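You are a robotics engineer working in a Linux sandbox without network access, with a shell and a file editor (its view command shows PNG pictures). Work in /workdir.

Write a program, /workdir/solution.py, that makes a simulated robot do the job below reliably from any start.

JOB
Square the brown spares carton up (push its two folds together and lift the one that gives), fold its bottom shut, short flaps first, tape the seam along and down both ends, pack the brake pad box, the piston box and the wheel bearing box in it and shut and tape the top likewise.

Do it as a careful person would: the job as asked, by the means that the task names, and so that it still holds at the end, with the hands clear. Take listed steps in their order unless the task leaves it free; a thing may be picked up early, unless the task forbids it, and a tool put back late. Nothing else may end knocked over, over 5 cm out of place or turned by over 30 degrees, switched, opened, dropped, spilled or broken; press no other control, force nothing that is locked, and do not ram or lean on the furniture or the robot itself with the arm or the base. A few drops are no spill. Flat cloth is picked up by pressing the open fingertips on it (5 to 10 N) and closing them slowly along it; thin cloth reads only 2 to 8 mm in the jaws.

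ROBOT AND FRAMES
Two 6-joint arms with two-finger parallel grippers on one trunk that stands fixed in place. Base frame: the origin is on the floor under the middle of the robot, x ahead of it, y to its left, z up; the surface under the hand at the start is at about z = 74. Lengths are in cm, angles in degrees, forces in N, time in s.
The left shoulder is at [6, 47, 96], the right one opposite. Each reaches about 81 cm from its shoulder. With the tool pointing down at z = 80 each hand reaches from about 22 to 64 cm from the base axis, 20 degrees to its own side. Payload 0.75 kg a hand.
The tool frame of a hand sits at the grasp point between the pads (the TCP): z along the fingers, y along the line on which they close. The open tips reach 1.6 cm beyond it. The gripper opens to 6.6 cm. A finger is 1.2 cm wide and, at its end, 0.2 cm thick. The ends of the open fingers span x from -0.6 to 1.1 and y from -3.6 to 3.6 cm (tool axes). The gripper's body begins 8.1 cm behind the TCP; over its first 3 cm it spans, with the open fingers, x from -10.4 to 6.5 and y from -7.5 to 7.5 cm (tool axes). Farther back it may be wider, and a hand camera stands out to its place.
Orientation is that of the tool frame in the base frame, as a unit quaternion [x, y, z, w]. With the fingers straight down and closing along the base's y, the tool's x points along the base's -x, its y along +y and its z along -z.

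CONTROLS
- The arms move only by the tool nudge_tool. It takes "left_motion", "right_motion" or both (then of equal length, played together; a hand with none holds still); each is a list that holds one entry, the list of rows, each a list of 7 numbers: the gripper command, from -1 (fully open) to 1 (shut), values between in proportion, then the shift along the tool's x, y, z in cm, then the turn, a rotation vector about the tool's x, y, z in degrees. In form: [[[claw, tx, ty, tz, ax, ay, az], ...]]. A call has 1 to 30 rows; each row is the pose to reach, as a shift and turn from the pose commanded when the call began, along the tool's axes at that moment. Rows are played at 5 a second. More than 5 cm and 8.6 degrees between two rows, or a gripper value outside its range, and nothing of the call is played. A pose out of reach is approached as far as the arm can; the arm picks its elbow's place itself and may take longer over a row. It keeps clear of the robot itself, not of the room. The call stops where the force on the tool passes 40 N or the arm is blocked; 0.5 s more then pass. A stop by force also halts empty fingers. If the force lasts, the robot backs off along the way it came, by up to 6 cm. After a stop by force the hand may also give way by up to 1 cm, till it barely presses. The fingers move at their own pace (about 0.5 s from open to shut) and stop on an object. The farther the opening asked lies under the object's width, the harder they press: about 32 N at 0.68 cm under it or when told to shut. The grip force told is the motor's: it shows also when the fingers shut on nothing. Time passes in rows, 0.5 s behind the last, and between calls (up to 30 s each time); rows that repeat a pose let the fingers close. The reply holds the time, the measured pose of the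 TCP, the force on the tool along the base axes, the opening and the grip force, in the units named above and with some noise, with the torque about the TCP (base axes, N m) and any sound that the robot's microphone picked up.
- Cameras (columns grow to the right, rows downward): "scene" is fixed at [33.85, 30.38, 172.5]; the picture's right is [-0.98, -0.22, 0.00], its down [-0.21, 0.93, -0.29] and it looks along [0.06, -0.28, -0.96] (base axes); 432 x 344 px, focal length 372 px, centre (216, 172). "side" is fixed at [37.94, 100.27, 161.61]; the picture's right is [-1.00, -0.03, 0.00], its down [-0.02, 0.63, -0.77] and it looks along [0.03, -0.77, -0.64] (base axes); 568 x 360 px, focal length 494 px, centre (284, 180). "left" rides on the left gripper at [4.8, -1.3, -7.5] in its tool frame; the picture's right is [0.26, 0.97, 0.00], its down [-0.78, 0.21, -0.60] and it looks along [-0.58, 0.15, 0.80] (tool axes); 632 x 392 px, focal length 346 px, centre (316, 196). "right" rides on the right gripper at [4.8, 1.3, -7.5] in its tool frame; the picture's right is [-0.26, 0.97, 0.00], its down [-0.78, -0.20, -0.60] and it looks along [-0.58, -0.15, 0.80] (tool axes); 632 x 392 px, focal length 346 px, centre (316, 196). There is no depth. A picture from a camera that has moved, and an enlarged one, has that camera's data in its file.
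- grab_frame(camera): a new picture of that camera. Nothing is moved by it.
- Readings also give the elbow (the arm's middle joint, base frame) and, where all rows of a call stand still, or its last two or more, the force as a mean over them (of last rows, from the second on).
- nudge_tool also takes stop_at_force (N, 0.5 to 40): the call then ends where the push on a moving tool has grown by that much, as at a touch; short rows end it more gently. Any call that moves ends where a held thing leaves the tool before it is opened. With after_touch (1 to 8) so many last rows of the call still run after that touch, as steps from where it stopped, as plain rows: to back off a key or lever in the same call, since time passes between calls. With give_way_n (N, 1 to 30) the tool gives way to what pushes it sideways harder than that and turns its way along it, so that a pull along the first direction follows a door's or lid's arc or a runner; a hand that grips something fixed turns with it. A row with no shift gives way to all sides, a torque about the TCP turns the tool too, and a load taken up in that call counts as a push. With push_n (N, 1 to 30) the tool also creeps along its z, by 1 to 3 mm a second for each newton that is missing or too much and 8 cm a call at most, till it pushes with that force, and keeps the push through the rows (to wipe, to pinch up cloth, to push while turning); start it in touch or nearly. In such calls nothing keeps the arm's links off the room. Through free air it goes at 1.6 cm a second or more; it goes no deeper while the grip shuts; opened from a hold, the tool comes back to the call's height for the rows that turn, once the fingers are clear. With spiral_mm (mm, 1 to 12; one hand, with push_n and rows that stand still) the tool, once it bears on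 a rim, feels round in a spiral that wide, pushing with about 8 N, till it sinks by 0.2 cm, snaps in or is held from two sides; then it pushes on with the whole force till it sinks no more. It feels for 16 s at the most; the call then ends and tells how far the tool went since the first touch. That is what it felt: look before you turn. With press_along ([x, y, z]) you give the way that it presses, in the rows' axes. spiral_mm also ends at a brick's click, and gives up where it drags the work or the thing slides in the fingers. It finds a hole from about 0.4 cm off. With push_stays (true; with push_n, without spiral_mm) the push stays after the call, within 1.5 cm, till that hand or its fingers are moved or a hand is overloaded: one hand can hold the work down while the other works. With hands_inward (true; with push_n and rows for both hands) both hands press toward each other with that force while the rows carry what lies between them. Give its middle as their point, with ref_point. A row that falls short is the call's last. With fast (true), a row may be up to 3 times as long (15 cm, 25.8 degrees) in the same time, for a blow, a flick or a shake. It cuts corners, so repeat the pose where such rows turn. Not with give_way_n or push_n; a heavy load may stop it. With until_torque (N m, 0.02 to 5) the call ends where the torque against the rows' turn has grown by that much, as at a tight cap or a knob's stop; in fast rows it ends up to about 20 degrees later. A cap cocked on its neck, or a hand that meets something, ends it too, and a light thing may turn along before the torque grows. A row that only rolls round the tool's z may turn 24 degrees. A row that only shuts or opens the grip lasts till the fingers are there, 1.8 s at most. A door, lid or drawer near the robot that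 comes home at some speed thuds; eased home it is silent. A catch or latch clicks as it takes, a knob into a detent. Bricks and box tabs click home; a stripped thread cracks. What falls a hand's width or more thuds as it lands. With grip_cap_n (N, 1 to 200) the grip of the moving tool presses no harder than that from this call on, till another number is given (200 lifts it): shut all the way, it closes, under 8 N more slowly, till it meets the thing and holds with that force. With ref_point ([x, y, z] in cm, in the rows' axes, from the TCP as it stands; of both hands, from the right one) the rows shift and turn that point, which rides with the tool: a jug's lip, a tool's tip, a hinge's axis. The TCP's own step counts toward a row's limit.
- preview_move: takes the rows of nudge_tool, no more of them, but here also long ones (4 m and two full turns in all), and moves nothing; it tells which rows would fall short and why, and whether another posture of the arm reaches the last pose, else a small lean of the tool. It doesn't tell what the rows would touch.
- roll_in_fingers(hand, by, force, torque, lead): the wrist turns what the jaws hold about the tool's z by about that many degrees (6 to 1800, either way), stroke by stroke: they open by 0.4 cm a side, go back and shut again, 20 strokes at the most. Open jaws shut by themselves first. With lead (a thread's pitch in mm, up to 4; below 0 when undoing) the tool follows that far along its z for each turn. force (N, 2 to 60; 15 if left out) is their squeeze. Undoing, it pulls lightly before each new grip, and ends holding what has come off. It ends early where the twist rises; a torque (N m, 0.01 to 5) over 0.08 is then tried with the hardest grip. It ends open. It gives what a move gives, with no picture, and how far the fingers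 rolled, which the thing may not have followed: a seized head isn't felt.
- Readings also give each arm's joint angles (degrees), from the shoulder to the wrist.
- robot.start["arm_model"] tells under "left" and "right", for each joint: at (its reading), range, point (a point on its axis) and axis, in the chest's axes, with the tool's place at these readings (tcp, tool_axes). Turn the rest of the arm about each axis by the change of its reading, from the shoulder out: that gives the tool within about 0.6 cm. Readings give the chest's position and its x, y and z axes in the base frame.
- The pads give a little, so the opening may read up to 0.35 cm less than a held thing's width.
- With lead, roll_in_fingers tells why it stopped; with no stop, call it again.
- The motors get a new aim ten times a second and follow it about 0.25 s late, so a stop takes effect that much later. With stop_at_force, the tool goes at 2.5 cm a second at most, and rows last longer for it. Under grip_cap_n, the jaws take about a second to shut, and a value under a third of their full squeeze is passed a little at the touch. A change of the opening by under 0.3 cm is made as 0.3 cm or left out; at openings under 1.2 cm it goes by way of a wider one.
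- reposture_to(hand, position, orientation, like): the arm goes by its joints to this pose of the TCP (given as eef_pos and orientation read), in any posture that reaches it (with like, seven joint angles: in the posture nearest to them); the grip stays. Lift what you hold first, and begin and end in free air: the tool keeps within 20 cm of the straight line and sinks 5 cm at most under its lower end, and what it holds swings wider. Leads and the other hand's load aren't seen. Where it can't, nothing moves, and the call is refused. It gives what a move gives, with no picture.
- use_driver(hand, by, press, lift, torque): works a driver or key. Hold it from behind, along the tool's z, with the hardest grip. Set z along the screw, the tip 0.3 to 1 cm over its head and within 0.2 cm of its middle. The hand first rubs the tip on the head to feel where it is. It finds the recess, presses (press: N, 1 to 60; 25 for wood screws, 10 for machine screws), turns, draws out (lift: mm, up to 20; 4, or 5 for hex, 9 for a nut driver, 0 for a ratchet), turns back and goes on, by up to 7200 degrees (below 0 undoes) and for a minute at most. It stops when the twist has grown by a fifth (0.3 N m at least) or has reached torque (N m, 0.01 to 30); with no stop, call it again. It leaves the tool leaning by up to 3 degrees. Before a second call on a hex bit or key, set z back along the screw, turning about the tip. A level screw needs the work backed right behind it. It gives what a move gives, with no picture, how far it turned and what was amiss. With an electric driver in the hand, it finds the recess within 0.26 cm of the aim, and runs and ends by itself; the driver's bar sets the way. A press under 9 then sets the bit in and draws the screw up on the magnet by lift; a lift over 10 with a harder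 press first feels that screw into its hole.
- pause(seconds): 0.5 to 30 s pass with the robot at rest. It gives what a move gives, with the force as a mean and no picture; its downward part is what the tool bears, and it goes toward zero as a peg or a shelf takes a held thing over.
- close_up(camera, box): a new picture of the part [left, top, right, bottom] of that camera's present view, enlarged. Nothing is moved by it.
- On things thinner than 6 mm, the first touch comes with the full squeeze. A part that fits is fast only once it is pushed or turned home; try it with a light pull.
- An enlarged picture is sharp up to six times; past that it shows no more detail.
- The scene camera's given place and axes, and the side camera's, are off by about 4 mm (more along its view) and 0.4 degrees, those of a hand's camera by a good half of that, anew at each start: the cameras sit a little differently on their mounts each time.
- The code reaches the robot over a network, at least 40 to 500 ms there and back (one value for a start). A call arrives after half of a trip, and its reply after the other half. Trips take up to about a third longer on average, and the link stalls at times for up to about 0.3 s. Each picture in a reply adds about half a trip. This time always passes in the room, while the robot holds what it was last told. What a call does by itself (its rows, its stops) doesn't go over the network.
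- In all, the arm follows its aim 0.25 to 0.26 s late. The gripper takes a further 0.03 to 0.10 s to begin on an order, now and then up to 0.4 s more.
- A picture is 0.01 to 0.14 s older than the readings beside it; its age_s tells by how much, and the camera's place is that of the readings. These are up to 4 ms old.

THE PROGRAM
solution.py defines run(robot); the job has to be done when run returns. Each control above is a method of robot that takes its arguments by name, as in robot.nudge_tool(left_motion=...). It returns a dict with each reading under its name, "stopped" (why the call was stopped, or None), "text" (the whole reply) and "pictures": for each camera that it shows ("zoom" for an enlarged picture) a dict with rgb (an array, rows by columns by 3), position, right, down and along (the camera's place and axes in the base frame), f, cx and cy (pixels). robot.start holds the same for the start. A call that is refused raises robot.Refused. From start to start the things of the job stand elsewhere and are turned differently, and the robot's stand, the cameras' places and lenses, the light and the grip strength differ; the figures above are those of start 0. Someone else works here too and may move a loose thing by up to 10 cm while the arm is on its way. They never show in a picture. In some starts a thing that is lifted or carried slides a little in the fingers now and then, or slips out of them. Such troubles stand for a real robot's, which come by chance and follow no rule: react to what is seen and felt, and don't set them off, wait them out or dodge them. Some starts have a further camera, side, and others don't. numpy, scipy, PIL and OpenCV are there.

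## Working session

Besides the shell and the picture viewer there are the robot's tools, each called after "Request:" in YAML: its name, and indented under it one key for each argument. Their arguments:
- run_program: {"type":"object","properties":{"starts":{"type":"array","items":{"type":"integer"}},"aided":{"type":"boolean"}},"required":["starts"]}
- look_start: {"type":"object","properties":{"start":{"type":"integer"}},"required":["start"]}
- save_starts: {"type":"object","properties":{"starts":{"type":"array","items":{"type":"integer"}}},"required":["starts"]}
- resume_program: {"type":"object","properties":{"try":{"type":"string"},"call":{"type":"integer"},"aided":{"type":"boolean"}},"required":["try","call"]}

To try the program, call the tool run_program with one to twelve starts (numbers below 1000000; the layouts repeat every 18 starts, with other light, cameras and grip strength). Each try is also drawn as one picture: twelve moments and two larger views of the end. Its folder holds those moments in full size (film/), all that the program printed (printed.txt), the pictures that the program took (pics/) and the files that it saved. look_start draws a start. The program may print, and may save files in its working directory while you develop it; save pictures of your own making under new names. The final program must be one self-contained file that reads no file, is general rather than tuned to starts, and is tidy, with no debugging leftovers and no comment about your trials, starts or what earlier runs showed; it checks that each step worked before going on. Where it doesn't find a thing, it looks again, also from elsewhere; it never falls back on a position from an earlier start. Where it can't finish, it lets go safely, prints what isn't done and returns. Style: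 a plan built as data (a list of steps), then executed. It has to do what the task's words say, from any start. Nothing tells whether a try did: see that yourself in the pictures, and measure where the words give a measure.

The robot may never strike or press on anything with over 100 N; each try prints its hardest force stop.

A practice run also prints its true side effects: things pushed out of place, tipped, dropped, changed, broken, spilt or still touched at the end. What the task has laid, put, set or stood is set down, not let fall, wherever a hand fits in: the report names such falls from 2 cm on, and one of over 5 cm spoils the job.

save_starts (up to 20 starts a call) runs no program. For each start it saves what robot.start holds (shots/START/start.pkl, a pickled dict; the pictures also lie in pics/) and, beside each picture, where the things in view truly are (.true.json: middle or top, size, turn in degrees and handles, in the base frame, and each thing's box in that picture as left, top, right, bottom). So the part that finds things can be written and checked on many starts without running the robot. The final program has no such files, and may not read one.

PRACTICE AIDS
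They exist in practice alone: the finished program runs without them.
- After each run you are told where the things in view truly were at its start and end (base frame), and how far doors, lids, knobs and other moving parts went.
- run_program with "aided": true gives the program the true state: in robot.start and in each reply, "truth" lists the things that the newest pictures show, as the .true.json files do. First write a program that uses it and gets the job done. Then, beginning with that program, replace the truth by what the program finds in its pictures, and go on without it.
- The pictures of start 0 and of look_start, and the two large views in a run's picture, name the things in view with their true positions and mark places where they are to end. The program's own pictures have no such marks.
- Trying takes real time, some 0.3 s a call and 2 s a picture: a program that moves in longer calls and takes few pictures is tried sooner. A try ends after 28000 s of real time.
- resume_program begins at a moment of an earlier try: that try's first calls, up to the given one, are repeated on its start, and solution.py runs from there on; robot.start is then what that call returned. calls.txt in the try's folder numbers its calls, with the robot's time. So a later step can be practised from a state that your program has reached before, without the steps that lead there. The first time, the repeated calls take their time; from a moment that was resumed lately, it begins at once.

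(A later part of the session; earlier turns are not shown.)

```bash
cd /workdir && cat src/h_find.py src/i_poses.py
```

```text
# --------------------------------------------------------------------------- finding things
# Places on the table to look at, in two rounds.
SURVEY = ([('right', 44, -52), ('left', 42, -2), ('left', 50, 16), ('left', 42, 34), ('right', 42, -16)],
          [('right', 56, -32), ('right', 34, -64), ('left', 32, 14), ('left', 56, 36), ('right', 54, 0)])
CLEARLY = 700                               # pixels by which another form has to fit better
GRID = np.stack([*np.mgrid[10:80, -70:75], np.full((70, 145), LEVEL)], axis=-1)


class Watcher(Looker):
    """Finds the things of the job by fitting their shapes to pictures of the hand cameras."""

    def __init__(self, robot):
        super().__init__(robot)
        self.carton, self.gun = Carton(CARTON, ['card'], Form(LYING, FLAT)), Gun(GUN, ['red', 'tape'], LYING)
        boxes = [Box(name, [colour], size) for name, (colour, size) in BOXES.items()]
        self.things = {thing.name: thing for thing in (self.carton, self.gun, *boxes)}
        self.bare = np.zeros(GRID.shape[:2], bool)

    def put(self, thing, spot, form=None):
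        thing.spot, thing.form = spot, form or thing.form
        self.blocks[thing.name] = blocks_round(spot, thing.shape)

    def scores(self, thing, views, expected=()):
        """How each pixel speaks for the thing. What may hide it does not speak against it, and what may
        share its colour speaks for it only where it is expected."""
        others = [hull for name in self.things if name != thing.name for hull in hulls_of(self.blocks.get(name, []), 0.3)]
        scores = []
        for view in views:
            depth = ((np.vstack(expected) - view.place) @ view.axes[:, 2]).mean() if expected else np.inf
            before = cover(view, [hull for hull in others if ((hull - view.place) @ view.axes[:, 2]).min() < depth])
            score = likeness(view, thing.colours)
            score[(score < 0) & (view.hidden | before > 0) | (view.hidden > 0) & (view.tints[2] < 0.28)] = 0
            score[(score > 0) & (view.hidden | view.backdrop | cover(view, others) > cv2.dilate(cover(view, expected), PLAY))] = 0
            scores.append(filled(score) if thing.name in BOXES else score)
        return scores

    def match(self, thing, views):
        """Fits a thing where it was, and then wherever its colour shows. Tells whether it was found."""
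        scores = self.scores(thing, views)

        def masks(form, x, y, direction):
            return [cover(view, spot_at(x, y, direction, LEVEL).holds(thing.shape_of(form))) for view in views]

        def guesses():
            if thing.spot:
                yield *thing.spot.middle[:2], heading(thing.spot.along)
            middle = np.vstack(thing.shape).mean(0)
            yield from sorted(((*(view.on_level(patch[None], LEVEL + middle[2])[0] - about_z(direction) @ middle)[:2], direction)
                               for view, score in zip(views, scores) for patch in patches(score) for direction in thing.directions),
                              key=lambda guess: -merit(scores, masks(thing.form, *guess)))[:4]

        for guess in guesses():
            form, best, fits = None, thing.form, {thing.form: Fit(scores, partial(masks, thing.form), guess, (1, 1, 4))}
            while best != form:
                form, values = best, fits[best].values
                others = sorted(set(thing.variants(form)) - set(fits), key=lambda other: -merit(scores, masks(other, *values)))
                fits.update({other: Fit(scores, partial(masks, other), values, (0.5, 0.5, 2)) for other in others[:3]})
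                best = max(fits, key=lambda other: fits[other].best + CLEARLY * (other == form))
            if self.convinces(thing, form, fits):
                self.put(thing, spot_at(*fits[form].values, LEVEL), form)
                thing.fresh = True
                return True
        return False

    def convinces(self, thing, form, fits):
        return fits[form].misfit < 0.12 and fits[form].firmness((0.6, 0.6, 4)) > thing.firmness

    def survey(self, things=None):
        """Looks the table over till the things are found."""
        missing, views = list(things or self.things.values()), []
        for places in SURVEY:
            for hand, x, y in places:
                views += self.views_over(hand, vec(x, y, LEVEL))
            missing = [thing for thing in missing if not self.match(thing, views)]
            self.map_table(views)
            if not missing:
                self.blocks.pop('unknown', None)
                return views
        raise Trouble(f'the {missing[0].name} was not found')

    def locate(self, thing, more=()):
        """Looks at a thing from above, and elsewhere if it is not there. Returns the views."""
        hands = HANDS if thing is self.carton else ['left' if thing.spot.middle[1] > 0 else 'right']
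        for swing, height in ((0, 40), (-35, 46)):
            target = thing.spot.at(*np.vstack(thing.shape).mean(0))
            views = [view for hand in hands for view in self.views_over(hand, target, height, 15, swing * SIDES[hand])]
            if views and self.match(thing, [*views, *more]):
                return [*views, *more]
        return self.survey([thing])

    def rule_out(self, views, **angles):
        """Tells whether the views speak against these angles of the carton's flaps."""
        carton, scores = self.carton, self.scores(self.carton, views)
        seen, other = (merit(scores, [cover(view, carton.spot.holds(carton.shape_of(form))) for view in views])
                       for form in (carton.form, carton.form._replace(**angles)))
        return seen - other > 120

    def see(self, thing):
        if not thing.fresh:
            self.locate(thing)

    def confirm(self, thing, *hands):
        """Checks, from where the hands stand, that a thing has not been moved."""
        views = [self.snap(hand) for hand in hands]
        scores = self.scores(thing, views, thing.spot.holds(thing.shape))

        def counts(form):
            wrong = seen = 0
            for view, score in zip(views, scores):
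                inside = cover(view, thing.spot.holds(thing.shape_of(form)))
                wrong += (score[cv2.erode(inside, PLAY) > 0] < -0.5).sum() + (score[cv2.dilate(inside, PLAY) == 0] > 0.5).sum()
                seen += (np.abs(score[inside > 0]) > 0.5).sum()
            return wrong, seen

        thing.fresh = False
        self.judge(thing, *min(map(counts, [thing.form] + thing.variants(thing.form) * (thing is self.carton))))

    def judge(self, thing, wrong, seen):
        if wrong > 0.08 * seen + 100:
            raise Trouble(f'the {thing.name} is not where it was seen')

    def see_hold(self, hand):
        """Finds how the held thing sits now: it may have slid and swung between the pads. Returns the change."""
        arm, view = self.arms[hand], self.snap(hand)
        hold, (p, R) = arm.hold, view.tool
        if self.width(hand) < 1:
            raise Trouble(f'the {hold.thing.name} has slipped from the fingers')

        def placed(hulls, along=0, up=0, swing=0, give=0, aside=0):
            return [p + hold.moved(along, up, swing).points(hull + aside * Y) @ (R @ turn(X, give)).T for hull in hulls]

        def whole(*values):
            return [cover(view, placed(hold.thing.shape, *values))]

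        def handle_and_roll(*values):
            plate, handle, roll = (cover(view, placed(hulls, *values)) for hulls in ([PLATE], HANDLE, ROLL))
            return [np.uint8(handle > plate), np.uint8(roll > plate | handle)]

        def slid(along, up, *_):
            """The picture tells little of how far the gun has slid, and it seldom does."""
            return 150 * (np.square(hold.pinch + (along, 0, up) - PINCH).sum() if hold.thing is self.gun else 0)

        if hold.thing is self.gun:
            tape = likeness(view, ['tape'])
            scores, masks = [redness(view), tape * ((tape > 0) | (view.tints[2] < 1.1))], handle_and_roll
        else:
            scores, masks = self.scores(hold.thing, [view], placed(hold.thing.shape)), whole
        fit = max((Fit(scores, masks, (0, 0, swing, 0, 0), (0.3, 0.3, 3, 1, 0.1), slid) for swing in (0, -9, 9)),
                  key=lambda fit: fit.best)
        self.last_fit = fit
        if fit.misfit > 0.2:
            raise Trouble(f'the {hold.thing.name} could not be made out in the fingers')
        arm.hold = hold.moved(*fit.values[:3])
        return fit.values[:3]

    def map_table(self, views):
        """Notes where the table top shows, or has a thing of the job on it."""
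        for view in views:
            _, strength, light = view.tints
            plain = (strength < 0.06) & (light > 0.8) & (view.hidden == 0) & (view.backdrop == 0)
            plain = np.uint8(plain) | cover(view, [hull for name in self.things for hull in hulls_of(self.blocks.get(name, []), 1)])
            self.bare |= cv2.remap(plain, np.float32(view.pixels(GRID)), None, cv2.INTER_NEAREST) > 0

    def table_round(self, points):
        """How far the table is known to reach beyond all of these points."""
        patch = cv2.connectedComponents(cv2.morphologyEx(np.uint8(self.bare), cv2.MORPH_CLOSE, np.ones((3, 3))))[1]
        table = np.pad(np.uint8(patch == np.bincount(patch[patch > 0]).argmax()), 1)
        cells = np.clip(np.rint(points - GRID[0, 0])[:, :2].astype(int) + 1, 0, np.array(table.shape) - 1)
        return cv2.distanceTransform(table, cv2.DIST_L2, 5)[tuple(cells.T)].min()

# --------------------------------------------------------------------------- poses of the hands at the work
LEAD = vec(0, 0, 1.7)                       # the front corner of leaning fingertips
PAD = vec(0.8, 0, 1.7)                      # where leaning fingertips bear on something level
GRIP, NOSE = vec(1.6, 0, 2.9), vec(24.75, 0, 0)     # where the fingers take the gun, and the edge on which it tilts
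PIVOT = 108                                 # the gun's angle in the fingers at work


def on_flat(point, spot, lift=0, force=None):
    """The open fingertips on the flat carton, upright so that they do not slip."""
    return Way(spot.at(*point, 1 + lift), leaning(spot.across, 0), OPEN, force, TIP)


def at_folds(front, wall, push=0, gap=0, lift=0):
    """Shut fingertips in the two folds of the lying carton, whose walls stand at that angle to its lower long wall."""
    lean, under = np.interp(wall, [20, 90], [24, 40]), np.interp(wall, [FLAT, 12, 60, 90], [-0.1, -0.35, -0.35, 0])
    return {'left': Way(front.at(-10.6 - 0.2 * sin(wall) - gap, 0, sin(lean) - 0.2 + lift), leaning(front.along, lean),
                        SHUT, push * front.along - min(push, 1.5) * Z, LEAD),
            'right': Way(front.at(10.6 + 15 * cos(wall) + gap, 0, 15 * sin(wall) + under + lift), leaning(-front.along, 30),
                         SHUT, -push * front.along, LEAD)}


def past_square(hinge, angle, push=3.5):
    """The left fingertips lift the long wall about its hinge while the right ones pin the short wall upright."""
    wall = hinge.along * cos(angle) - Z * sin(angle)
    return {'left': Way(hinge.at(up=0.45) - 21.3 * wall, leaning(hinge.along, 54), SHUT, push * wall, LEAD),
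            'right': Way(hinge.at(up=15.15), leaning(-hinge.along, 30), SHUT, -9 * Z, LEAD)}


def between_hands(spot, height, roll=0, gap=0, push=0, lean=86):
    """Both hands with spread fingertips on the carton's short walls, rolled about its length."""
    return {hand: Way(spot.at(-side * (10.9 + gap), 0, height), turn(-spot.along, roll) @ leaning(side * spot.along, lean),
                      claw_for(3.3), side * push * spot.along, TIP) for hand, side in SIDES.items()}


def on_short_flaps(body, flap, angle, reach, lift=0, push=0, roll=0, gap=6.6, wall=90):
    """The open hands on the short flaps: with both fingertips (flap 0), or astride a long flap (-1 front, 1 back).
    The tips meet a steep flap end on, where they do not slip."""
    ways = {}
    for hand, side in SIDES.items():
        inward = about_z(wall - 90) @ body.along * side
        normal, outward = Z * sin(angle) - inward * cos(angle), inward * sin(angle) + Z * cos(angle)
        R = leaning(inward, np.clip(96 - angle, 55, 88))
        outer = flap * np.sign(R[:, 1] @ body.across)
        ways[hand] = Way(body.at(-side * 10.67, flap * 2.48, 4.7) + reach * outward + (0.3 + lift) * normal,
                         R @ about_z(outer * roll), claw_for(gap), -push * normal, vec(0.6, -outer * (gap / 2 + 0.1), 1.7))
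    return ways


def on_long_flap(body, flap, along, reach, angle, lift=0, push=0):
    """A point on the outside of a long flap, and a push there."""
    inward = -flap * body.across
    normal, outward = Z * sin(angle) - inward * cos(angle), inward * sin(angle) + Z * cos(angle)
    return body.at(along, flap * 7.68, 5.05) + reach * outward + (0.25 + lift) * normal, -push * normal


def holding(body, along=0.3, across=1.3, lift=0, push=15):
    """The shut left fingers, camera up, lying across the seam from the front."""
    skew, lean = (np.interp(across, [-6.2, -1], ends) for ends in ([32, 18], [42, 63]))
    R = leaning(body.along * sin(skew) + body.across * cos(skew), lean) @ about_z(180)
    return Way(body.at(along, across, 5.3 + lift), R, SHUT, -push * Z, LEAD)


def on_gun(spot, grip, tilt, lean, lift=0):
    """The hand at that point of the gun while the gun stands on its nose, tilted up by that angle."""
    return Way(spot.at(*NOSE + about_y(tilt) @ (grip - NOSE) + lift * Z), leaning(spot.along, lean))


def with_roller(hold, body, along, up, slant, push=(0, 0), across=0):
    """The gun's roller at a place measured from the seam's middle, the handle ahead by the slant.
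    Allows for the give of the grip, and of the wrist, which sets the roller aside."""
    force = push[0] * body.along + push[1] * Z
    u, v = -Z * cos(slant) - body.along * sin(slant), Z * sin(slant) - body.along * cos(slant)
    R = np.column_stack([u, v, cross(u, v)]) @ hold.axes.T
    roller, middle = hold.points(ROLLER), hold.points(GUN_MIDDLE)
    moment = (cross(R @ roller, -force) + cross(R @ middle, -9.81 * GUN_MASS * Z)) @ cross(u, v) / 100
    give = turn(hold.axes[:, 2], np.sign(moment) * np.interp(abs(moment), [0, 0.5, 0.9, 1.3, 2.5], [0, 1.8, 5.5, 7, 8]))
    across += np.interp(along, [-11, -8, 12], [0.65, 0.15, 0.35]) + np.interp(push[0], [-5, 0], [-0.4, 0])
    return Way(body.at(along, across, 5.25 + up), R @ give.T, SHUT, force, give @ roller)


def on_box(spot, lean, ahead, height, tilt=0):
    """Ways to a box along the open fingers, and up with it. A tilt to the side reaches farther."""
    R, p = turn(spot.along, tilt) @ leaning(spot.along, lean), spot.at(ahead, 0, height + 2 * abs(sin(tilt)))
    return [Way(p - 7 * R[:, 2], R, OPEN), Way(p, R), Way(p + 6 * Z, R)]
```

```bash
cd /workdir && cat src/a_geom.py src/b_arm.py src/c_room.py
```

```text
import math
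import re
from collections import namedtuple
from contextlib import suppress
from functools import cached_property, lru_cache, partial
from itertools import product

import cv2
import numpy as np
from scipy.optimize import minimize
from scipy.sparse import coo_matrix
from scipy.sparse.csgraph import connected_components, dijkstra
from scipy.spatial.transform import Rotation

# --------------------------------------------------------------------------- geometry
X, Y, Z = np.eye(3)


class Trouble(Exception):
    """A step could not be done."""


class NoRoom(Trouble):
    """A planned move is out of reach or blocked; nothing has moved."""


class FellShort(Trouble):
    """An arm could not follow a move all the way."""


def vec(*values):
    return np.array(values, float)


def unit(v):
    return np.asarray(v, float) / np.linalg.norm(v)


def cross(a, b):
    return np.array([a[1] * b[2] - a[2] * b[1], a[2] * b[0] - a[0] * b[2], a[0] * b[1] - a[1] * b[0]])


def sin(degrees):
    return math.sin(math.radians(degrees))


def cos(degrees):
    return math.cos(math.radians(degrees))


def heading(v):
    return math.degrees(math.atan2(v[1], v[0]))


def wrap(degrees, period=360):
    return (degrees + period / 2) % period - period / 2


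def turn(axis, degrees):
    return cv2.Rodrigues(unit(axis) * math.radians(degrees))[0]


def turn_by(vector):
    """Rotation matrix of a rotation vector in degrees."""
    return cv2.Rodrigues(np.radians(np.asarray(vector, float)))[0]


def turn_of(R):
    """Rotation vector, in degrees, of a rotation matrix."""
    return np.degrees(Rotation.from_matrix(R).as_rotvec())


def about_y(degrees):
    c, s = cos(degrees), sin(degrees)
    return np.array([[c, 0, s], [0, 1, 0], [-s, 0, c]])


def about_z(degrees):
    c, s = cos(degrees), sin(degrees)
    return np.array([[c, -s, 0], [s, c, 0], [0, 0, 1]])


def frame(z, x=None, y=None):
    """Axes with the given z, and with x or y as near as can be to the given one."""
    z = unit(z)
    if x is None:
        x = cross(y, z)
    x = unit(x - z * (x @ z))
    return np.column_stack([x, cross(z, x), z])


def leaning(toward, degrees):
    """Tool axes: fingers down, their tips ahead by that angle, the hand camera behind them."""
    toward = unit(toward)
    return frame(toward * sin(degrees) - Z * cos(degrees), x=-toward * cos(degrees) - Z * sin(degrees))


class Spot(namedtuple('Spot', 'middle along')):
    """A place with a level direction."""

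    @property
    def across(self):
        return cross(Z, self.along)

    @property
    def axes(self):
        return np.column_stack([self.along, self.across, Z])

    @property
    def both_ways(self):
        return self, Spot(self.middle, -self.along)

    def at(self, along=0, across=0, up=0):
        return self.middle + self.axes @ (along, across, up)

    def holds(self, hulls):
        return [self.middle + hull @ self.axes.T for hull in hulls]

    def raised(self, up):
        return Spot(self.at(up=up), self.along)

    def toward(self, other, share):
        return Spot(self.middle + share * (other.middle - self.middle),
                    about_z(share * wrap(heading(other.along) - heading(self.along))) @ self.along)

    def near(self, other, distance, degrees):
        return (np.linalg.norm((self.middle - other.middle)[:2]) < distance
                and abs(wrap(heading(self.along) - heading(other.along))) < degrees)


def spot_at(x, y, direction, z):
    return Spot(vec(x, y, z), vec(cos(direction), sin(direction), 0))

# --------------------------------------------------------------------------- arms
HANDS = ('left', 'right')
SIDES = {'left': 1, 'right': -1}
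OTHER = {'left': 'right', 'right': 'left'}
SHOULDERS = {hand: vec(6, 47 * side, 96) for hand, side in SIDES.items()}
OPEN, SHUT = -1.0, 1.0
TIP = vec(0.5, 0, 1.7)                      # middle of the shut fingertips, in tool axes
LIMITS = vec((-175, 175), (-104, 70), (20, 178), (-175, 175), (-105, 126), (-175, 175))
UPPER_ARM, FOREARM, WRIST = vec(6, 0, 30), 30.0, 20.0
SAG = vec(0, 0.16, 0.145, 0.7, 0.2, 0)      # degrees that each joint gives per N m of the arm's weight
GIVE = vec(0.9, 0.38, 0.29, 0.72, 0.45, 3)  # degrees that each joint gives per N m from outside
STICK = vec(0.16, 0.22, 0.43, 0.16, 0.22, 0.08)
STICK_PER_LOAD = vec(0, 0.085, 0, 0, 0, 0)

# A waypoint: the point `at` of the tool goes to p, with the tool's axes R, pressing there with `force`.
Way = namedtuple('Way', 'p R claw force at', defaults=(None, None, None, None))


class Arm:
    """Kinematics of one arm, and the commands that bring its soft joints to a true pose."""

    def __init__(self, name):
        self.name, self.shoulder, self.side = name, SHOULDERS[name], SIDES[name]
        self.offset = np.zeros(6)           # true joint angles less the readings
        self.shift = np.zeros(3)            # true place of the shoulder less the given one
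        self.mount = np.zeros(6)            # the hand camera's error on its mount: turn and shift
        self.lean = np.zeros(6)             # the side from which each joint's friction was taken up
        self.trim = np.zeros(6)
        self.force = np.zeros(3)
        self.at = np.zeros(3)
        self.hold = None                    # what is held, and how
        self.load = None                    # the mass that the hand bears, and its middle in tool axes
        self.claw = OPEN
        self.read = self.aim = self.sent = None

    def links(self, q):
        """Joint axes, points on them, the TCP and the tool's axes."""
        s = -self.side
        waist = about_z(s * q[0])
        shoulder = self.shoulder + self.shift
        elbow = shoulder + waist @ about_y(q[1]) @ UPPER_ARM
        fore = waist @ about_y(q[1] + q[2])
        wrist = elbow + FOREARM * fore[:, 2]
        rolled = fore @ about_z(s * q[3])
        R = rolled @ about_y(q[4]) @ about_z(s * q[5])
        axes = np.array([s * Z, waist[:, 1], waist[:, 1], s * fore[:, 2], rolled[:, 1], s * R[:, 2]])
        points = np.array([shoulder, shoulder, elbow, wrist, wrist, wrist])
        return axes, points, wrist + WRIST * R[:, 2], R

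    def pose_of(self, q):
        return self.links(q)[2:]

    def postures(self, p, R):
        """The joint angles that reach a pose, whatever their limits."""
        s = -self.side
        w = p - WRIST * R[:, 2] - self.shoulder - self.shift
        a, d = np.linalg.norm(UPPER_ARM), np.linalg.norm(w)
        if not 5 < d < a + FOREARM - 0.01:
            return []
        crank = math.degrees(math.atan2(UPPER_ARM[0], UPPER_ARM[2]))
        bend = math.degrees(math.acos((d * d - a * a - FOREARM ** 2) / (2 * a * FOREARM)))
        rise = math.degrees(math.atan2(math.hypot(w[0], w[1]), w[2])
                            - math.acos((d * d + a * a - FOREARM ** 2) / (2 * a * d)))
        M = (about_z(heading(w)) @ about_y(rise + bend)).T @ R
        pitch = math.degrees(math.acos(min(1.0, max(-1.0, M[2, 2]))))
        return [vec(s * heading(w), rise - crank, bend + crank, s * heading(k * M[:, 2]), k * pitch,
                    s * heading((-k * M[2, 0], k * M[2, 1]))) for k in (1, -1)]

    def nearest(self, p, R, q):
        options = [q + wrap(other - q) for other in self.postures(p, R)]
        return min(options, key=lambda other: np.abs(other - q).sum()) if options else None

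    def room(self, q):
        """Degrees left before the nearest joint limit."""
        q = q - self.offset
        return min(np.min(q - LIMITS[:, 0]), np.min(LIMITS[:, 1] - q))

    @property
    def joints(self):
        return self.read + self.offset

    @property
    def pose(self):
        return self.pose_of(self.joints)

    def point(self, at):
        p, R = self.pose
        return p + R @ at

    def command_for(self, q, lean, force, at):
        """The pose to command so that the arm comes to rest at the true joint angles q."""
        axes, points, p, R = self.links(q)

        def torques(place, push):
            return np.einsum('ij,ij->i', axes, np.cross(place - points, push)) / 100

        elbow, wrist = points[2], points[3]
        weight = np.zeros(6)
        for joints, mass, middle in ((2, 0.8, 0.3 * self.shoulder + 0.7 * elbow), (3, 0.73, 0.4 * elbow + 0.6 * wrist),
                                     (5, 0.12, wrist + 4 * R[:, 2]), (6, 0.6, wrist + R @ vec(-1, 0, 9.5))):
            weight[:joints] += torques(middle, -9.81 * mass * Z)[:joints]
        outside = torques(p + R @ at, -force)
        if self.load:
            outside += torques(p + R @ self.load[1], -9.81 * self.load[0] * Z)
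        stick = STICK + STICK_PER_LOAD * np.abs(weight + outside)
        p, R = self.pose_of(q - self.offset - SAG * weight - GIVE * outside + lean * stick + self.trim)
        return p - self.shift, R


class Rig:
    """Both arms: turns waypoints into calls and keeps the books on what was commanded."""

    def __init__(self, robot):
        self.robot, self.heard = robot, ''
        self.arms = {hand: Arm(hand) for hand in HANDS}
        self.take(robot.start)
        for arm in self.arms.values():
            self.resync(arm)

    def take(self, reply):
        self.reply = reply
        self.heard += str(reply.get('heard') or '')
        for hand, arm in self.arms.items():
            angles = reply[hand + '_joint angles']
            rough = vec(*angles[:2], *angles[3:])
            p, R = self.read_pose(hand)
            exact = arm.nearest(p + arm.shift, R, rough)
            arm.read = exact if exact is not None and np.abs(exact - rough).max() < 0.6 else rough
        return reply

    def read_pose(self, hand):
        return vec(*self.reply[hand + '_eef_pos']), Rotation.from_quat(self.reply[hand + '_orientation']).as_matrix()

    def resync(self, arm):
        arm.sent, arm.aim = self.read_pose(arm.name), arm.joints
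        arm.trim, arm.lean, arm.force = np.zeros(6), np.zeros(6), np.zeros(3)

    def width(self, hand):
        return self.reply[hand + '_gripper_width']

    def rows_through(self, paths, speed, spin, begin=None):
        """For each hand the rows (joints, claw, force, at) through its waypoints; the hands keep in step."""
        rows = {hand: [] for hand in paths}
        now = {hand: (arm.aim if begin is None else begin, arm.claw, arm.force, arm.at)
               for hand, arm in self.arms.items() if hand in paths}
        for leg in range(max(map(len, paths.values()))):
            legs, count = {}, 1
            for hand, ways in paths.items():
                way = ways[leg] if leg < len(ways) else Way(None, force=now[hand][2], at=now[hand][3])
                at = np.zeros(3) if way.at is None else way.at
                p, R = self.arms[hand].pose_of(now[hand][0])
                start = p + R @ at
                shift = np.zeros(3) if way.p is None else way.p - start
                twist = np.zeros(3) if way.R is None else turn_of(way.R @ R.T)
                travel = np.linalg.norm(shift) + np.linalg.norm(at) * math.radians(np.linalg.norm(twist))
                count = max(count, math.ceil(travel / speed), math.ceil(np.linalg.norm(twist) / spin))
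                legs[hand] = way, at, start, R, shift, twist
            for hand, (way, at, start, R, shift, twist) in legs.items():
                arm, (q, claw, force, _) = self.arms[hand], now[hand]
                claw = claw if way.claw is None else way.claw
                goal = np.zeros(3) if way.force is None else way.force
                for k in np.arange(1, count + 1) / count:
                    axes = turn_by(k * twist) @ R
                    q = arm.nearest(start + k * shift - axes @ at, axes, q)
                    if q is None or arm.room(q) < 1.5:
                        raise NoRoom(f'the {hand} arm cannot reach {np.round(start + k * shift)}')
                    rows[hand].append((q, claw, force + k * (goal - force), at))
                now[hand] = rows[hand][-1]
        return rows

    def move(self, paths, speed=3.0, spin=6.0, hold=0, **options):
        """Moves the hands through their waypoints, in cm and degrees a row."""
        rows = self.rows_through(paths, speed, spin)
        self.play({hand: steps + steps[-1:] * hold for hand, steps in rows.items()}, **options)

    def glide(self, hand, goals, step=4.0):
        """Turns the joints evenly from goal to goal, which is safe where the wrist passes through straight."""
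        arm, rows = self.arms[hand], []
        q = arm.aim
        for goal in np.atleast_2d(goals):
            count = max(1, math.ceil(np.abs(goal - q).max() / step))
            rows += [(q + k / count * (goal - q), arm.claw, np.zeros(3), np.zeros(3)) for k in range(1, count + 1)]
            q = goal
        self.play({hand: rows})

    def play(self, rows, **options):
        poses = {}
        for hand, steps in rows.items():
            arm, poses[hand] = self.arms[hand], []
            for q, claw, force, at in steps:
                arm.lean = np.clip(arm.lean + (q - arm.aim) / 0.08, -1, 1)
                arm.aim, arm.claw, arm.force, arm.at = q, claw, force, at
                poses[hand].append((*arm.command_for(q, arm.lean, force, at), claw))
        self.send(poses, **options)

    def send(self, poses, **options):
        """Sends commanded poses, split where a step would be too long for one row."""
        steps, last = [], {hand: self.arms[hand].sent for hand in poses}
        for row in zip(*poses.values()):
            goal = dict(zip(poses, row))
            twist = {hand: turn_of(goal[hand][1] @ last[hand][1].T) for hand in goal}
            count = math.ceil(max(max(np.linalg.norm(goal[hand][0] - last[hand][0]) / 4.8,
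                                      np.linalg.norm(twist[hand]) / 8.3, 0.1) for hand in goal))
            for k in np.arange(1, count + 1) / count:
                steps.append({hand: (last[hand][0] + k * (p - last[hand][0]), turn_by(k * twist[hand]) @ last[hand][1], claw)
                              for hand, (p, _, claw) in goal.items()})
            last = goal
        for first in range(0, len(steps), 30):
            batch, motion = steps[first:first + 30], {}
            for hand in poses:
                p0, R0 = self.arms[hand].sent
                motion[hand + '_motion'] = [[[float(v) for v in (claw, *R0.T @ (p - p0), *turn_of(R0.T @ R))]
                                             for p, R, claw in (step[hand] for step in batch)]]
                self.arms[hand].sent = batch[-1][hand][:2]
            reply = self.take(self.robot.nudge_tool(**motion, **options))
            if 'thing left' in str(reply['stopped']) and not any(self.arms[hand].hold for hand in poses):
                return self.go_on(steps[first + int(re.search(r'row (\d+)', reply['text'])[1]) - 1:], options)
            if reply['stopped'] or 'out of reach' in reply['text']:
                for hand in HANDS if reply['stopped'] else poses:
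                    self.resync(self.arms[hand])
                raise Trouble(reply['stopped']) if reply['stopped'] else FellShort('a move was out of reach')

    def go_on(self, steps, options):
        """Takes up a move that was stopped because something that both fingers merely touched has left them."""
        poses = {hand: [step.get(hand, (*arm.sent, arm.claw)) for step in steps] for hand, arm in self.arms.items()}
        for hand, arm in self.arms.items():
            arm.sent = self.read_pose(hand)
        self.send(poses, **options)

    def settle(self, *hands, within=0.15, tries=3):
        """Trims the commands of hands in free air until they stand where they were sent."""
        for _ in range(tries):
            rows = {}
            for hand in hands:
                arm = self.arms[hand]
                p, R = arm.pose_of(arm.aim)
                if np.linalg.norm(p + R @ arm.at - arm.point(arm.at)) > within:
                    miss = arm.aim - arm.joints
                    onward = miss * arm.lean > 0
                    arm.trim = arm.trim + np.where(onward, 0.8, 0.5) * miss
                    arm.lean = np.where(np.abs(miss) > 0.1, np.sign(miss), arm.lean)
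                    rows[hand] = [(arm.aim, arm.claw, arm.force, arm.at)]
            if not rows:
                return
            self.play(rows)

    def swing(self, hand, q):
        """Takes an arm by its joints to the true joint angles q."""
        arm = self.arms[hand]
        arm.trim, arm.force, arm.at = np.zeros(6), np.zeros(3), np.zeros(3)
        arm.lean = np.clip((q - arm.aim) / 0.08, -1, 1)
        p, R = arm.command_for(q, arm.lean, arm.force, arm.at)
        like = [float(v) for v in (*q[:2], 0, *q[2:])]
        reply = self.take(self.robot.reposture_to(hand=hand, position=p.tolist(), like=like,
                                                  orientation=Rotation.from_matrix(R).as_quat().tolist()))
        arm.sent, arm.aim = (p, R), q
        if reply['stopped'] or np.abs(arm.joints - q).max() > 8:
            self.resync(arm)
            raise Trouble(f'the {hand} arm did not reach its posture')


# --------------------------------------------------------------------------- keeping clear
Block = namedtuple('Block', 'middle axes half')
CORNERS = vec(*[(x, y, z) for x in (-1, 1) for y in (-1, 1) for z in (-1, 1)])
HAND_BALLS = vec(*[(0, y, -8.4, 2.3) for y in (-5.6, -2.8, 0, 2.8, 5.6)], (5, -1.5, -8, 1.8), (5, 1.5, -8, 1.8),
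                 (-8.8, 0, -11.2, 3.2), (-5.5, 0, -11.5, 3), (0, 0, -12, 3.5), (0, 0, -16, 3.5), (0, 0, -20, 3.7))
FINGER_BALLS = vec((0.5, 0.1, 1.2, 0.55), (0.3, 0.4, -0.3, 1.0), (0.1, 0.9, -2.2, 1.6), (0, 1.3, -4.8, 2.4))
JOINT_COST = vec(1, 1, 0.8, 0.4, 0.5, 0.3)


def hulls_of(blocks, more=0):
    return [middle + CORNERS * (half + more) @ axes.T for middle, axes, half in blocks]


def claw_for(gap):
    return 1 - gap / 3.3


def balls_of(arm, q, claw):
    """Middles and radii of balls that cover the hand, what it holds and the forearm."""
    _, points, p, R = arm.links(q)
    finger = FINGER_BALLS + (0, 1.65 * (1 - claw), 0, 0)
    balls = np.vstack([finger, finger * (1, -1, 1, 1), HAND_BALLS, *([arm.hold.balls] if arm.hold else [])])
    fore = points[2] + np.linspace(0, 0.85, 6)[:, None] * (points[3] - points[2])
    return np.vstack([p + balls[:, :3] @ R.T, fore]), np.r_[balls[:, 3], [3.6] * 6]


def between(these, those):
    """The gap between two sets of balls."""
    return (np.linalg.norm(these[0][:, None] - those[0], axis=2) - these[1][:, None] - those[1]).min()


class Mover(Rig):
    """Moves the arms round the things in the room."""

    def __init__(self, robot):
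        super().__init__(robot)
        self.blocks = {'table': [Block(vec(50, 0, 44), np.eye(3), vec(80, 150, 30))],
                       'platform': [Block(vec(-3, 0, 63), np.eye(3), vec(22, 90, 20.5))]}
        self.dice = np.random.default_rng(0)

    def gauge(self, hand, skip=(), claw=None):
        """A function that tells how far an arm, at given joint angles, is from everything else."""
        arm, other = self.arms[hand], self.arms[OTHER[hand]]
        middle, axes, half = map(np.array, zip(*[block for name, blocks in self.blocks.items() if name not in skip
                                                 for block in blocks]))
        others = balls_of(other, other.aim, other.claw)

        def clearance(q):
            points, radii = balls_of(arm, q, arm.claw if claw is None else claw)
            out = np.abs((points - middle[:, None]) @ axes) - half[:, None]
            gap = (np.linalg.norm(np.maximum(out, 0), axis=2) + np.minimum(out.max(2), 0) - radii).min()
            return gap if other.name in skip else min(gap, between((points, radii), others) - 1)
        return clearance

    def route(self, hand, goal, margin=2.0):
        """Joint angles to pass on a free way to the goal."""
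        arm, clearance = self.arms[hand], self.gauge(hand)
        ends = [(q, clearance(q)) for q in (arm.aim, goal)]

        def free(q):
            need = min(margin, *(gap - 0.15 + 0.08 * np.abs((q - end) * JOINT_COST).max() for end, gap in ends))
            return clearance(q) > need

        def free_between(a, b):
            count = math.ceil(np.abs((b - a) * JOINT_COST).max() / 1.2) + 1
            return all(free(a + k / count * (b - a)) for k in self.dice.permutation(count))

        nodes = [arm.aim, goal]
        for q in (arm.aim, goal):
            p, R = arm.pose_of(q)
            for back, up in ((0, 5), (0, 12), (0, 22), (5, 0), (5, 10)):
                near = arm.nearest(p - back * R[:, 2] + up * Z, R, q)
                if near is not None and arm.room(near) > 3 and free(near):
                    nodes.append(near)
        blocked, known = set(), set()
        for spread in (15, 25, 35, 50):
            for share in self.dice.random(60):
                q = arm.aim + share * (goal - arm.aim) + spread * self.dice.normal(size=6) - vec(0, 15, 0, 0, 0, 0)
                if arm.room(q) > 5 and arm.links(q)[1][3, 0] > 14 and free(q):
                    nodes.append(q)
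            cost = 8 + np.linalg.norm((np.array(nodes)[:, None] - nodes) * JOINT_COST, axis=2)
            while True:
                for a, b in blocked:
                    cost[a, b] = cost[b, a] = 0
                before, path = dijkstra(cost, indices=0, return_predecessors=True)[1], [1]
                while path[-1] > 0:
                    path.append(before[path[-1]])
                if path[-1] < 0:
                    break
                for a, b in zip(path, path[1:]):
                    if (a, b) not in known:
                        (known if free_between(nodes[a], nodes[b]) else blocked).add((a, b))
                    if (a, b) in blocked:
                        break
                else:
                    return [nodes[k] for k in path[-2::-1]]
        raise NoRoom(f'no free way for the {hand} arm')

    def travel(self, hand, goal, claw=None):
        """Takes an arm through free air to the given joint angles."""
        arm = self.arms[hand]
        arm.claw = arm.claw if claw is None else claw
        for _ in range(3):
            with suppress(FellShort):
                self.glide(hand, self.route(hand, goal), 3.0 if arm.hold else 5.0)
                if np.abs(arm.joints - goal).max() < 8:
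                    return
            self.resync(arm)
        raise Trouble(f'the {hand} arm did not reach its posture')

    def posture_for(self, hand, ways, skip=(), room=0):
        """The joint angles at the first waypoint from which the arm gets best through all of them."""
        arm, first, options = self.arms[hand], ways[0], []
        clearance = self.gauge(hand, (*skip, *HANDS), first.claw)
        for q in arm.postures(first.p - (0 if first.at is None else first.R @ first.at), first.R):
            try:
                path = np.array([q] + [row[0] for row in self.rows_through({hand: ways}, 2, 6, q)[hand]])
            except NoRoom:
                continue
            left, jump = min(map(arm.room, path)), np.abs(np.diff(path, axis=0)).max()
            if left > room and jump < 25 and min(map(clearance, path)) > -0.5:
                options.append((np.abs((q - arm.aim) * JOINT_COST).sum() + 30 * (max(0, 12 - left) + max(0, jump - 12)), q))
        if not options:
            raise NoRoom(f'the {hand} arm has no room at {np.round(first.p)}')
        return min(options, key=lambda option: option[0])[1]

    def get_ready(self, paths, *skip):
        """Takes each hand to its first waypoint, in a posture that suits the rest."""
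        goals = {hand: self.posture_for(hand, ways, skip) for hand, ways in paths.items()}
        self.make_way(*next(iter(goals.items())))
        for hand, ways in paths.items():
            self.travel(hand, goals[hand], ways[0].claw)
        self.settle(*paths)

    def make_way(self, hand, goal):
        """Draws the other hand back if it is idle and near the given joint angles of this one."""
        arm, other = self.arms[hand], self.arms[OTHER[hand]]
        if not other.force.any() and between(balls_of(arm, goal, OPEN), balls_of(other, other.aim, other.claw)) < 8:
            self.stand_back(other.name)

    def stand_back(self, hand):
        self.travel(hand, self.posture_for(hand, [Way(vec(32, 30 * SIDES[hand], 104), leaning(X, 15))]))
```

```bash
cd /workdir && cat dev/dev6.py; cat dev/sum.py; cat dev/sub.py; ls runs | tail -50; du -sh runs; df -h /workdir | tail -1
```

```text
# ---------------------------------------------------------------- dev helpers
import pickle, os, sys, time, traceback
from PIL import Image
np.set_printoptions(precision=2, suppress=True, linewidth=160)
_LOG = open('log.txt', 'w'); _VIEWS = open('views2.pkl', 'wb'); _print = print
def print(*a): _LOG.write(' '.join(str(x) for x in a) + '\n'); _LOG.flush()
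def fm(v, n=1): return '(' + ' '.join(f'{x:.{n}f}' for x in np.ravel(v)).replace('-0 ', '0 ') + ')'
FROM = None; MARKS = True; UNTIL = 99; KEEP = True
class Dev(Job):
    def __init__(s, robot):
        s.truth = {}; s.hist = {}; s.mem = {}; s.nview = 0; s.tag = ''; s.vlog = []; s.stepno = 0
        if FROM: robot.start['pictures'] = pickle.load(open('/workdir/shots/0/start.pkl', 'rb'))['pictures']
        super().__init__(robot)
        if FROM:
            t = robot.start['clock']; import glob; hist = min((pickle.load(open(f, 'rb')) for f in glob.glob(f'/workdir/runs/{FROM}*/state.pkl')), key=lambda h: min([abs(x - t) + sum(np.abs(a.read - s.arms[n].read).sum() for n, a in pickle.loads(h[x])['arms'].items()) for x in h if abs(x - t) < 3] + [1e9]))
            k = min(hist, key=lambda x: abs(x - t)); tr = s.truth; fresh = s.things; s.__dict__.update(pickle.loads(hist[k])); s.truth.update(tr)
            for n, th in s.things.items():
                th.__class__ = type(fresh[n]); th.colours = fresh[n].colours
                if n == CARTON and isinstance(th.form.wall, str): th.form = Form(th.form.stance, 90, *{'open': (0, 0, 0), 'front in': (85, 28, 0), 'folded': (85, 28, 28), 'pressed': (85, 51, 51), 'shut': (85, 90, 90)}[th.form.wall])
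            s.hist = {a: v for a, v in hist.items() if a <= k}; print('resumed', t, k); s.take(robot.start)
    def note(s, r):
        for t in r.get('truth', []) or []: s.truth[t['name'].replace('brown spares carton', 'C').replace('red tape', 'tape')] = dict(t, seen=getattr(s,'reply',r)['clock'])
        ex = [f'{k}={r[k]}' for k in r if 'cx and cy' not in k and not k.startswith(('stops so', 'left_', 'right_', 'chest', 'left joints', 'right joints')) and k not in ('stopped', 'text', 'clock', 'truth', 'pictures', 'arm_model', 'taken')]
        if r.get('stopped'): ex = [e[:90] for e in ex] + [h[0] + fm(r[h + '_contact_force'], 0) + fm(r[h + '_moment']) + fm(r[h + '_joint angles'], 0) + fm(r[h + '_eef_pos']) for h in HANDS]
        if ex: print('   >>', r.get('clock'), ex)
    def take(s, r):
        s.note(r); return super().take(r)
    def save(s):
        s.hist[s.reply['clock']] = pickle.dumps({k: v for k, v in s.__dict__.items() if k not in ('robot', 'reply', 'hist', 'vlog', 'last_fit')})
    def dump(s):
        pickle.dump(s.hist, open('state.pkl', 'wb'))
        if KEEP: pickle.dump(dict(bare=s.bare), _VIEWS); _VIEWS.flush()
    def snap(s, hand):
        robot = s.robot
        class Tap:
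            def grab_frame(_, **k): r = robot.grab_frame(**k); s.note(r); return r
        s.robot = Tap()
        try: v = super().snap(hand)
        finally: s.robot = robot
        f = sys._getframe(1); names = []
        while f and len(names) < 6: names.append(f.f_code.co_name); f = f.f_back
        s.tag = next((n for n in names if n in ('calibrate', 'survey', 'locate', 'confirm', 'see_hold', 'end_views')), '')
        s.nview += 1
        if KEEP and s.tag != 'calibrate': pickle.dump(dict(n=s.nview, tag=s.tag, t=s.reply['clock'], view=v, truth=dict(s.truth), blocks=dict(s.blocks), hold=s.arms[hand].hold, things={n: (t.spot, t.form) for n, t in s.things.items()}), _VIEWS); _VIEWS.flush()
        if s.tag != 'calibrate': Image.fromarray(v.rgb).save(f'v{s.nview:03d}{s.tag[:4]}{hand[0]}.jpg', quality=85)
        return v
    def pic(s, cam, name=None, box=None):
        r = s.robot.grab_frame(camera=cam) if box is None else s.robot.close_up(camera=cam, box=[int(b) for b in box]); s.note(r)
        p = r['pictures'][cam if box is None else 'zoom']
        if name: Image.fromarray(p['rgb']).save(name + '.png')
        return p
    def zoom(s, cam, Xp, half, name=None):
        p = s.mem.get(cam)
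        if p is None: p = s.mem[cam] = {k: (v.shape if k == 'rgb' else v) for k, v in s.pic(cam).items()}
        d = np.asarray(Xp) - p['position']; z = d @ p['along']; u = p['cx'] + p['f'] * (d @ p['right']) / z; v = p['cy'] + p['f'] * (d @ p['down']) / z
        H, W = p['rgb'][:2]; r = half * p['f'] / z; rw = r * W / H
        try: return s.pic(cam, name, [max(0, u - rw), max(0, v - r), min(W, u + rw), min(H, v + r)])
        except s.robot.Refused: return s.pic(cam, name)
    def true_pose(s, name):
        T = s.truth
        if name == CARTON:
            if 'C' in T and 'C back wall' in T: return (vec(*T['C']['centre']) + T['C back wall']['centre']) / 2, T['C']['yaw']
        elif name in T: return vec(*(T[name]['handles'][0] if name == GUN else T[name]['centre'])), T[name]['yaw']
    def flaps(s):
        T = s.truth; o = 'W' + fm([T['C ' + k]['now'] for k in ('left wall', 'right wall') if 'C ' + k in T][:1], 0)
        for e in ('bottom', 'top'): o += ' ' + e[0] + fm([T.get(f'C {k} {e} flap', {'now': np.nan})['now'] for k in ('left', 'right', 'front', 'back')], 0)
        return o if 'C' in T else ''
    def convinces(s, thing, form, fits):
        ok = super().convinces(thing, form, fits); f = fits[form]; tp = s.true_pose(thing.name)
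        e = '' if tp is None else 'err' + fm([*(f.values[:2] - tp[0][:2]), wrap(f.values[2] - tp[1], 180)], 2)
        rest = sorted((g.best - f.best, k) for k, g in fits.items() if k != form)[-1:]
        print(f"  [{s.reply['clock']:.0f}] v{s.nview} {'ok ' if ok else 'NO '}{thing.name[:6]} {fm(form[1:], 0) if thing.name == CARTON else '' if form == thing.form else form} {fm(f.values)} {e} mis {f.misfit:.3f} firm {f.firmness((.6, .6, 4)):.0f}",
              *[f'next {fm(k[1:], 0)} {d:.0f} {s.flaps()}' for d, k in rest if thing.name == CARTON])
        return ok
    def judge(s, thing, wrong, seen):
        tp = s.true_pose(thing.name); e = '' if tp is None else 'err' + fm([*(thing.spot.middle - tp[0])[:2], wrap(heading(thing.spot.along) - tp[1], 180)], 2)
        print(f"  [{s.reply['clock']:.0f}] v{s.nview} confirm {thing.name[:6]} {wrong}/{seen} {e}"); super().judge(thing, wrong, seen)
    def see_hold(s, hand):
        try: return super().see_hold(hand)
        finally:
            a = s.arms[hand]; f = s.__dict__.get('last_fit'); p, R = a.pose; n = a.hold.thing.name; o = ''
            if n in s.truth:
                t = s.truth[n]; own = vec(0, 0, 2.9) if n == GUN else vec(0, 0, a.hold.thing.form[2] / 2); tp = s.true_pose(n)[0]
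                o = 'err' + fm(a.hold.points(own) - R.T @ (tp - p))
                if n == GUN: d = R.T @ (vec(*t['centre']) - tp); o += f' piv {a.hold.pivot:.1f} true {heading((-d[0], d[2])):.1f}'
            if f: print(f"  [{s.reply['clock']:.0f}] v{s.nview} hold {n[:6]} {fm(f.values)} mis {f.misfit:.3f} w {s.width(hand)} {o}")
    def locate(s, thing, more=()):
        v = super().locate(thing, more)
        if not any(a.hold or a.force.any() for a in s.arms.values()): s.save()
        return v
    def rule_out(s, views, **angles):
        c = s.carton; sc = s.scores(c, views)
        a, b = (merit(sc, [cover(v, c.spot.holds(c.shape_of(f))) for v in views]) for f in (c.form, c.form._replace(**angles)))
        print('  rule out', angles, round(a - b)); return super().rule_out(views, **angles)
    def shut_flaps(s): super().shut_flaps(); s.pic('scene'); s.state('shut', 'l')
    def tape_shows(s):
        r = super().tape_shows(); print('  tape', r, fm([min(s.last_shares[a:b] or [0]) for a, b in ((0, 11), (11, 14), (14, 17))], 2)); return r
    def state(s, tag='', hands=''):
        o = f'  [{s.reply["clock"]:.1f}] {tag} '; tp = s.true_pose(CARTON)
        if tp: o += f"C{fm(tp[0])} y{tp[1]:.0f} " + s.flaps()
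        for h in hands:
            h = {'l': 'left', 'r': 'right'}[h]; a = s.arms[h]; p, R = a.pose_of(a.aim); m = a.point(a.at)
            o += f" |{h[0]} e{fm(m - p - R @ a.at)} F{fm(s.reply.get(h + '_mean force', s.reply[h + '_contact_force']), 0)}"
        print(o.replace('-0)', '0)'))
    def mark(s, tag):
        a = s.arms['right']; r = a.point(a.at); o = ''
        if MARKS:
            s.n = getattr(s, 'n', 0) + 1; s.zoom('scene', r if a.hold else s.carton.spot.at(up=6), 16 if a.hold else 20, f'm{s.n:02d}{tag}')
            if GUN in s.truth and a.hold:
                t = s.truth[GUN]; H = vec(*t['handles'][0]); d = unit(t['centre'] - H); w = unit(cross(d, a.pose[1][:, 1])); u = turn(w, -10.25) @ d
                c, y = s.true_pose(CARTON); b = spot_at(*c[:2], -90 + wrap(y + 90, 180), c[2] + 5.25)
                o = 'roller' + fm((H + 23.75 * u - 3.55 * cross(w, u) - b.middle) @ b.axes) + ' slant %.0f' % math.degrees(math.atan2(-u @ b.along, -u[2]))
        s.state(tag + ' ' + o, 'lr')
def main(b):
    while b.stepno < min(len(PLAN), UNTIL):
        step = PLAN[b.stepno]; b.save(); print(f"== {b.stepno} [{b.reply['clock']:.1f}] {step.words}")
        if not carry_out(b, step): print('GAVE UP'); break
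        b.stepno += 1
    b.save(); _print('reached step', b.stepno, 'of', len(PLAN))
def run(robot):
    import types; m = types.ModuleType(__name__); m.__dict__.update(globals()); sys.modules[__name__] = m
    b = Dev(robot); t = time.time()
    try: main(b)
    except Trouble as e: print('TROUBLE', e, traceback.format_exc()[-500:])
    except Exception as e: print('CRASH', traceback.format_exc()[-1500:])
    print('real', round(time.time() - t), 'clock', b.reply['clock']); b.dump()
import sys,glob,re,os
runs=sorted(glob.glob('/workdir/runs/*'),key=lambda r:int(os.path.basename(r).split('_')[0]))
sel=[r for r in runs if any(os.path.basename(r).startswith(a) for a in sys.argv[1:])] if len(sys.argv[1])>2 else runs[-int(sys.argv[1]):]
for r in sel:
    if not os.path.exists(r+'/log.txt'): print(os.path.basename(r),open(r+'/printed.txt').read()[-600:]); continue
    L=open(r+'/log.txt').read().split('\n'); o=[]; step=''; across=[]; mis=0; conf=0
    for i,l in enumerate(L):
        if l.startswith('=='): step=l.split(']')[0][3:]+']'
        if l.startswith('Trouble'): o.append(f'   {step} {l.split(": ",1)[1][:70]} <- {L[i-1].strip()[:95]}')
        if l.startswith(('GAVE','CRASH','TROUBLE')): o.append('   '+(l if l[0]=='G' else '\n'.join(L[i:])[-500:]))
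        if re.search('thud|crack|heard=[^rs]',l): o.append(l[:120])
        m=re.search(r'(stick|top|over) roller\((\S+) (\S+) (\S+)\)',l)
        if m: across.append(m[3])
        m=re.search(r' ok .* mis (\S+)',l)
        if m: mis=max(mis,float(m[1]))
        m=re.search(r'confirm .{6} (\d+)/(\d+)',l)
        if m and not L[i+1].startswith('Trouble'): conf=max(conf,int(m[1])/(0.05*int(m[2])+100))
    print(os.path.basename(r),step,L[-2],'| across',' '.join(across),f'| mis {mis} conf {conf:.2f}'); 
    if o: print('\n'.join(o))
def sub(path, a, b, n=1):
    import glob
    path=glob.glob('/workdir/src/'+path+'*.py')[0] if '/' not in path else path
    s=open(path).read(); assert a in s, (path,a); open(path,'w').write(s.replace(a,b) if n==0 else s.replace(a,b,n))
103_start3
104_start3
105_start3
106_start3
107_start3
108_start4
109_start8
110_start2
111_start8
112_start8
113_start8
114_start8
115_start0
115_start1
115_start10
115_start11
115_start12
115_start13
115_start14
115_start15
115_start16
115_start17
115_start6
115_start9
116_start15
117_start11
118_start18
118_start19
118_start20
118_start21
118_start22
118_start23
118_start24
118_start26
118_start27
118_start32
118_start33
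118_start34
119_start19
119_start20
119_start24
119_start25
119_start28
119_start29
119_start30
119_start31
119_start33
119_start35
119_start36
119_start38
8.9G	runs
/dev/vda        252G   11G   71G  14% /
```

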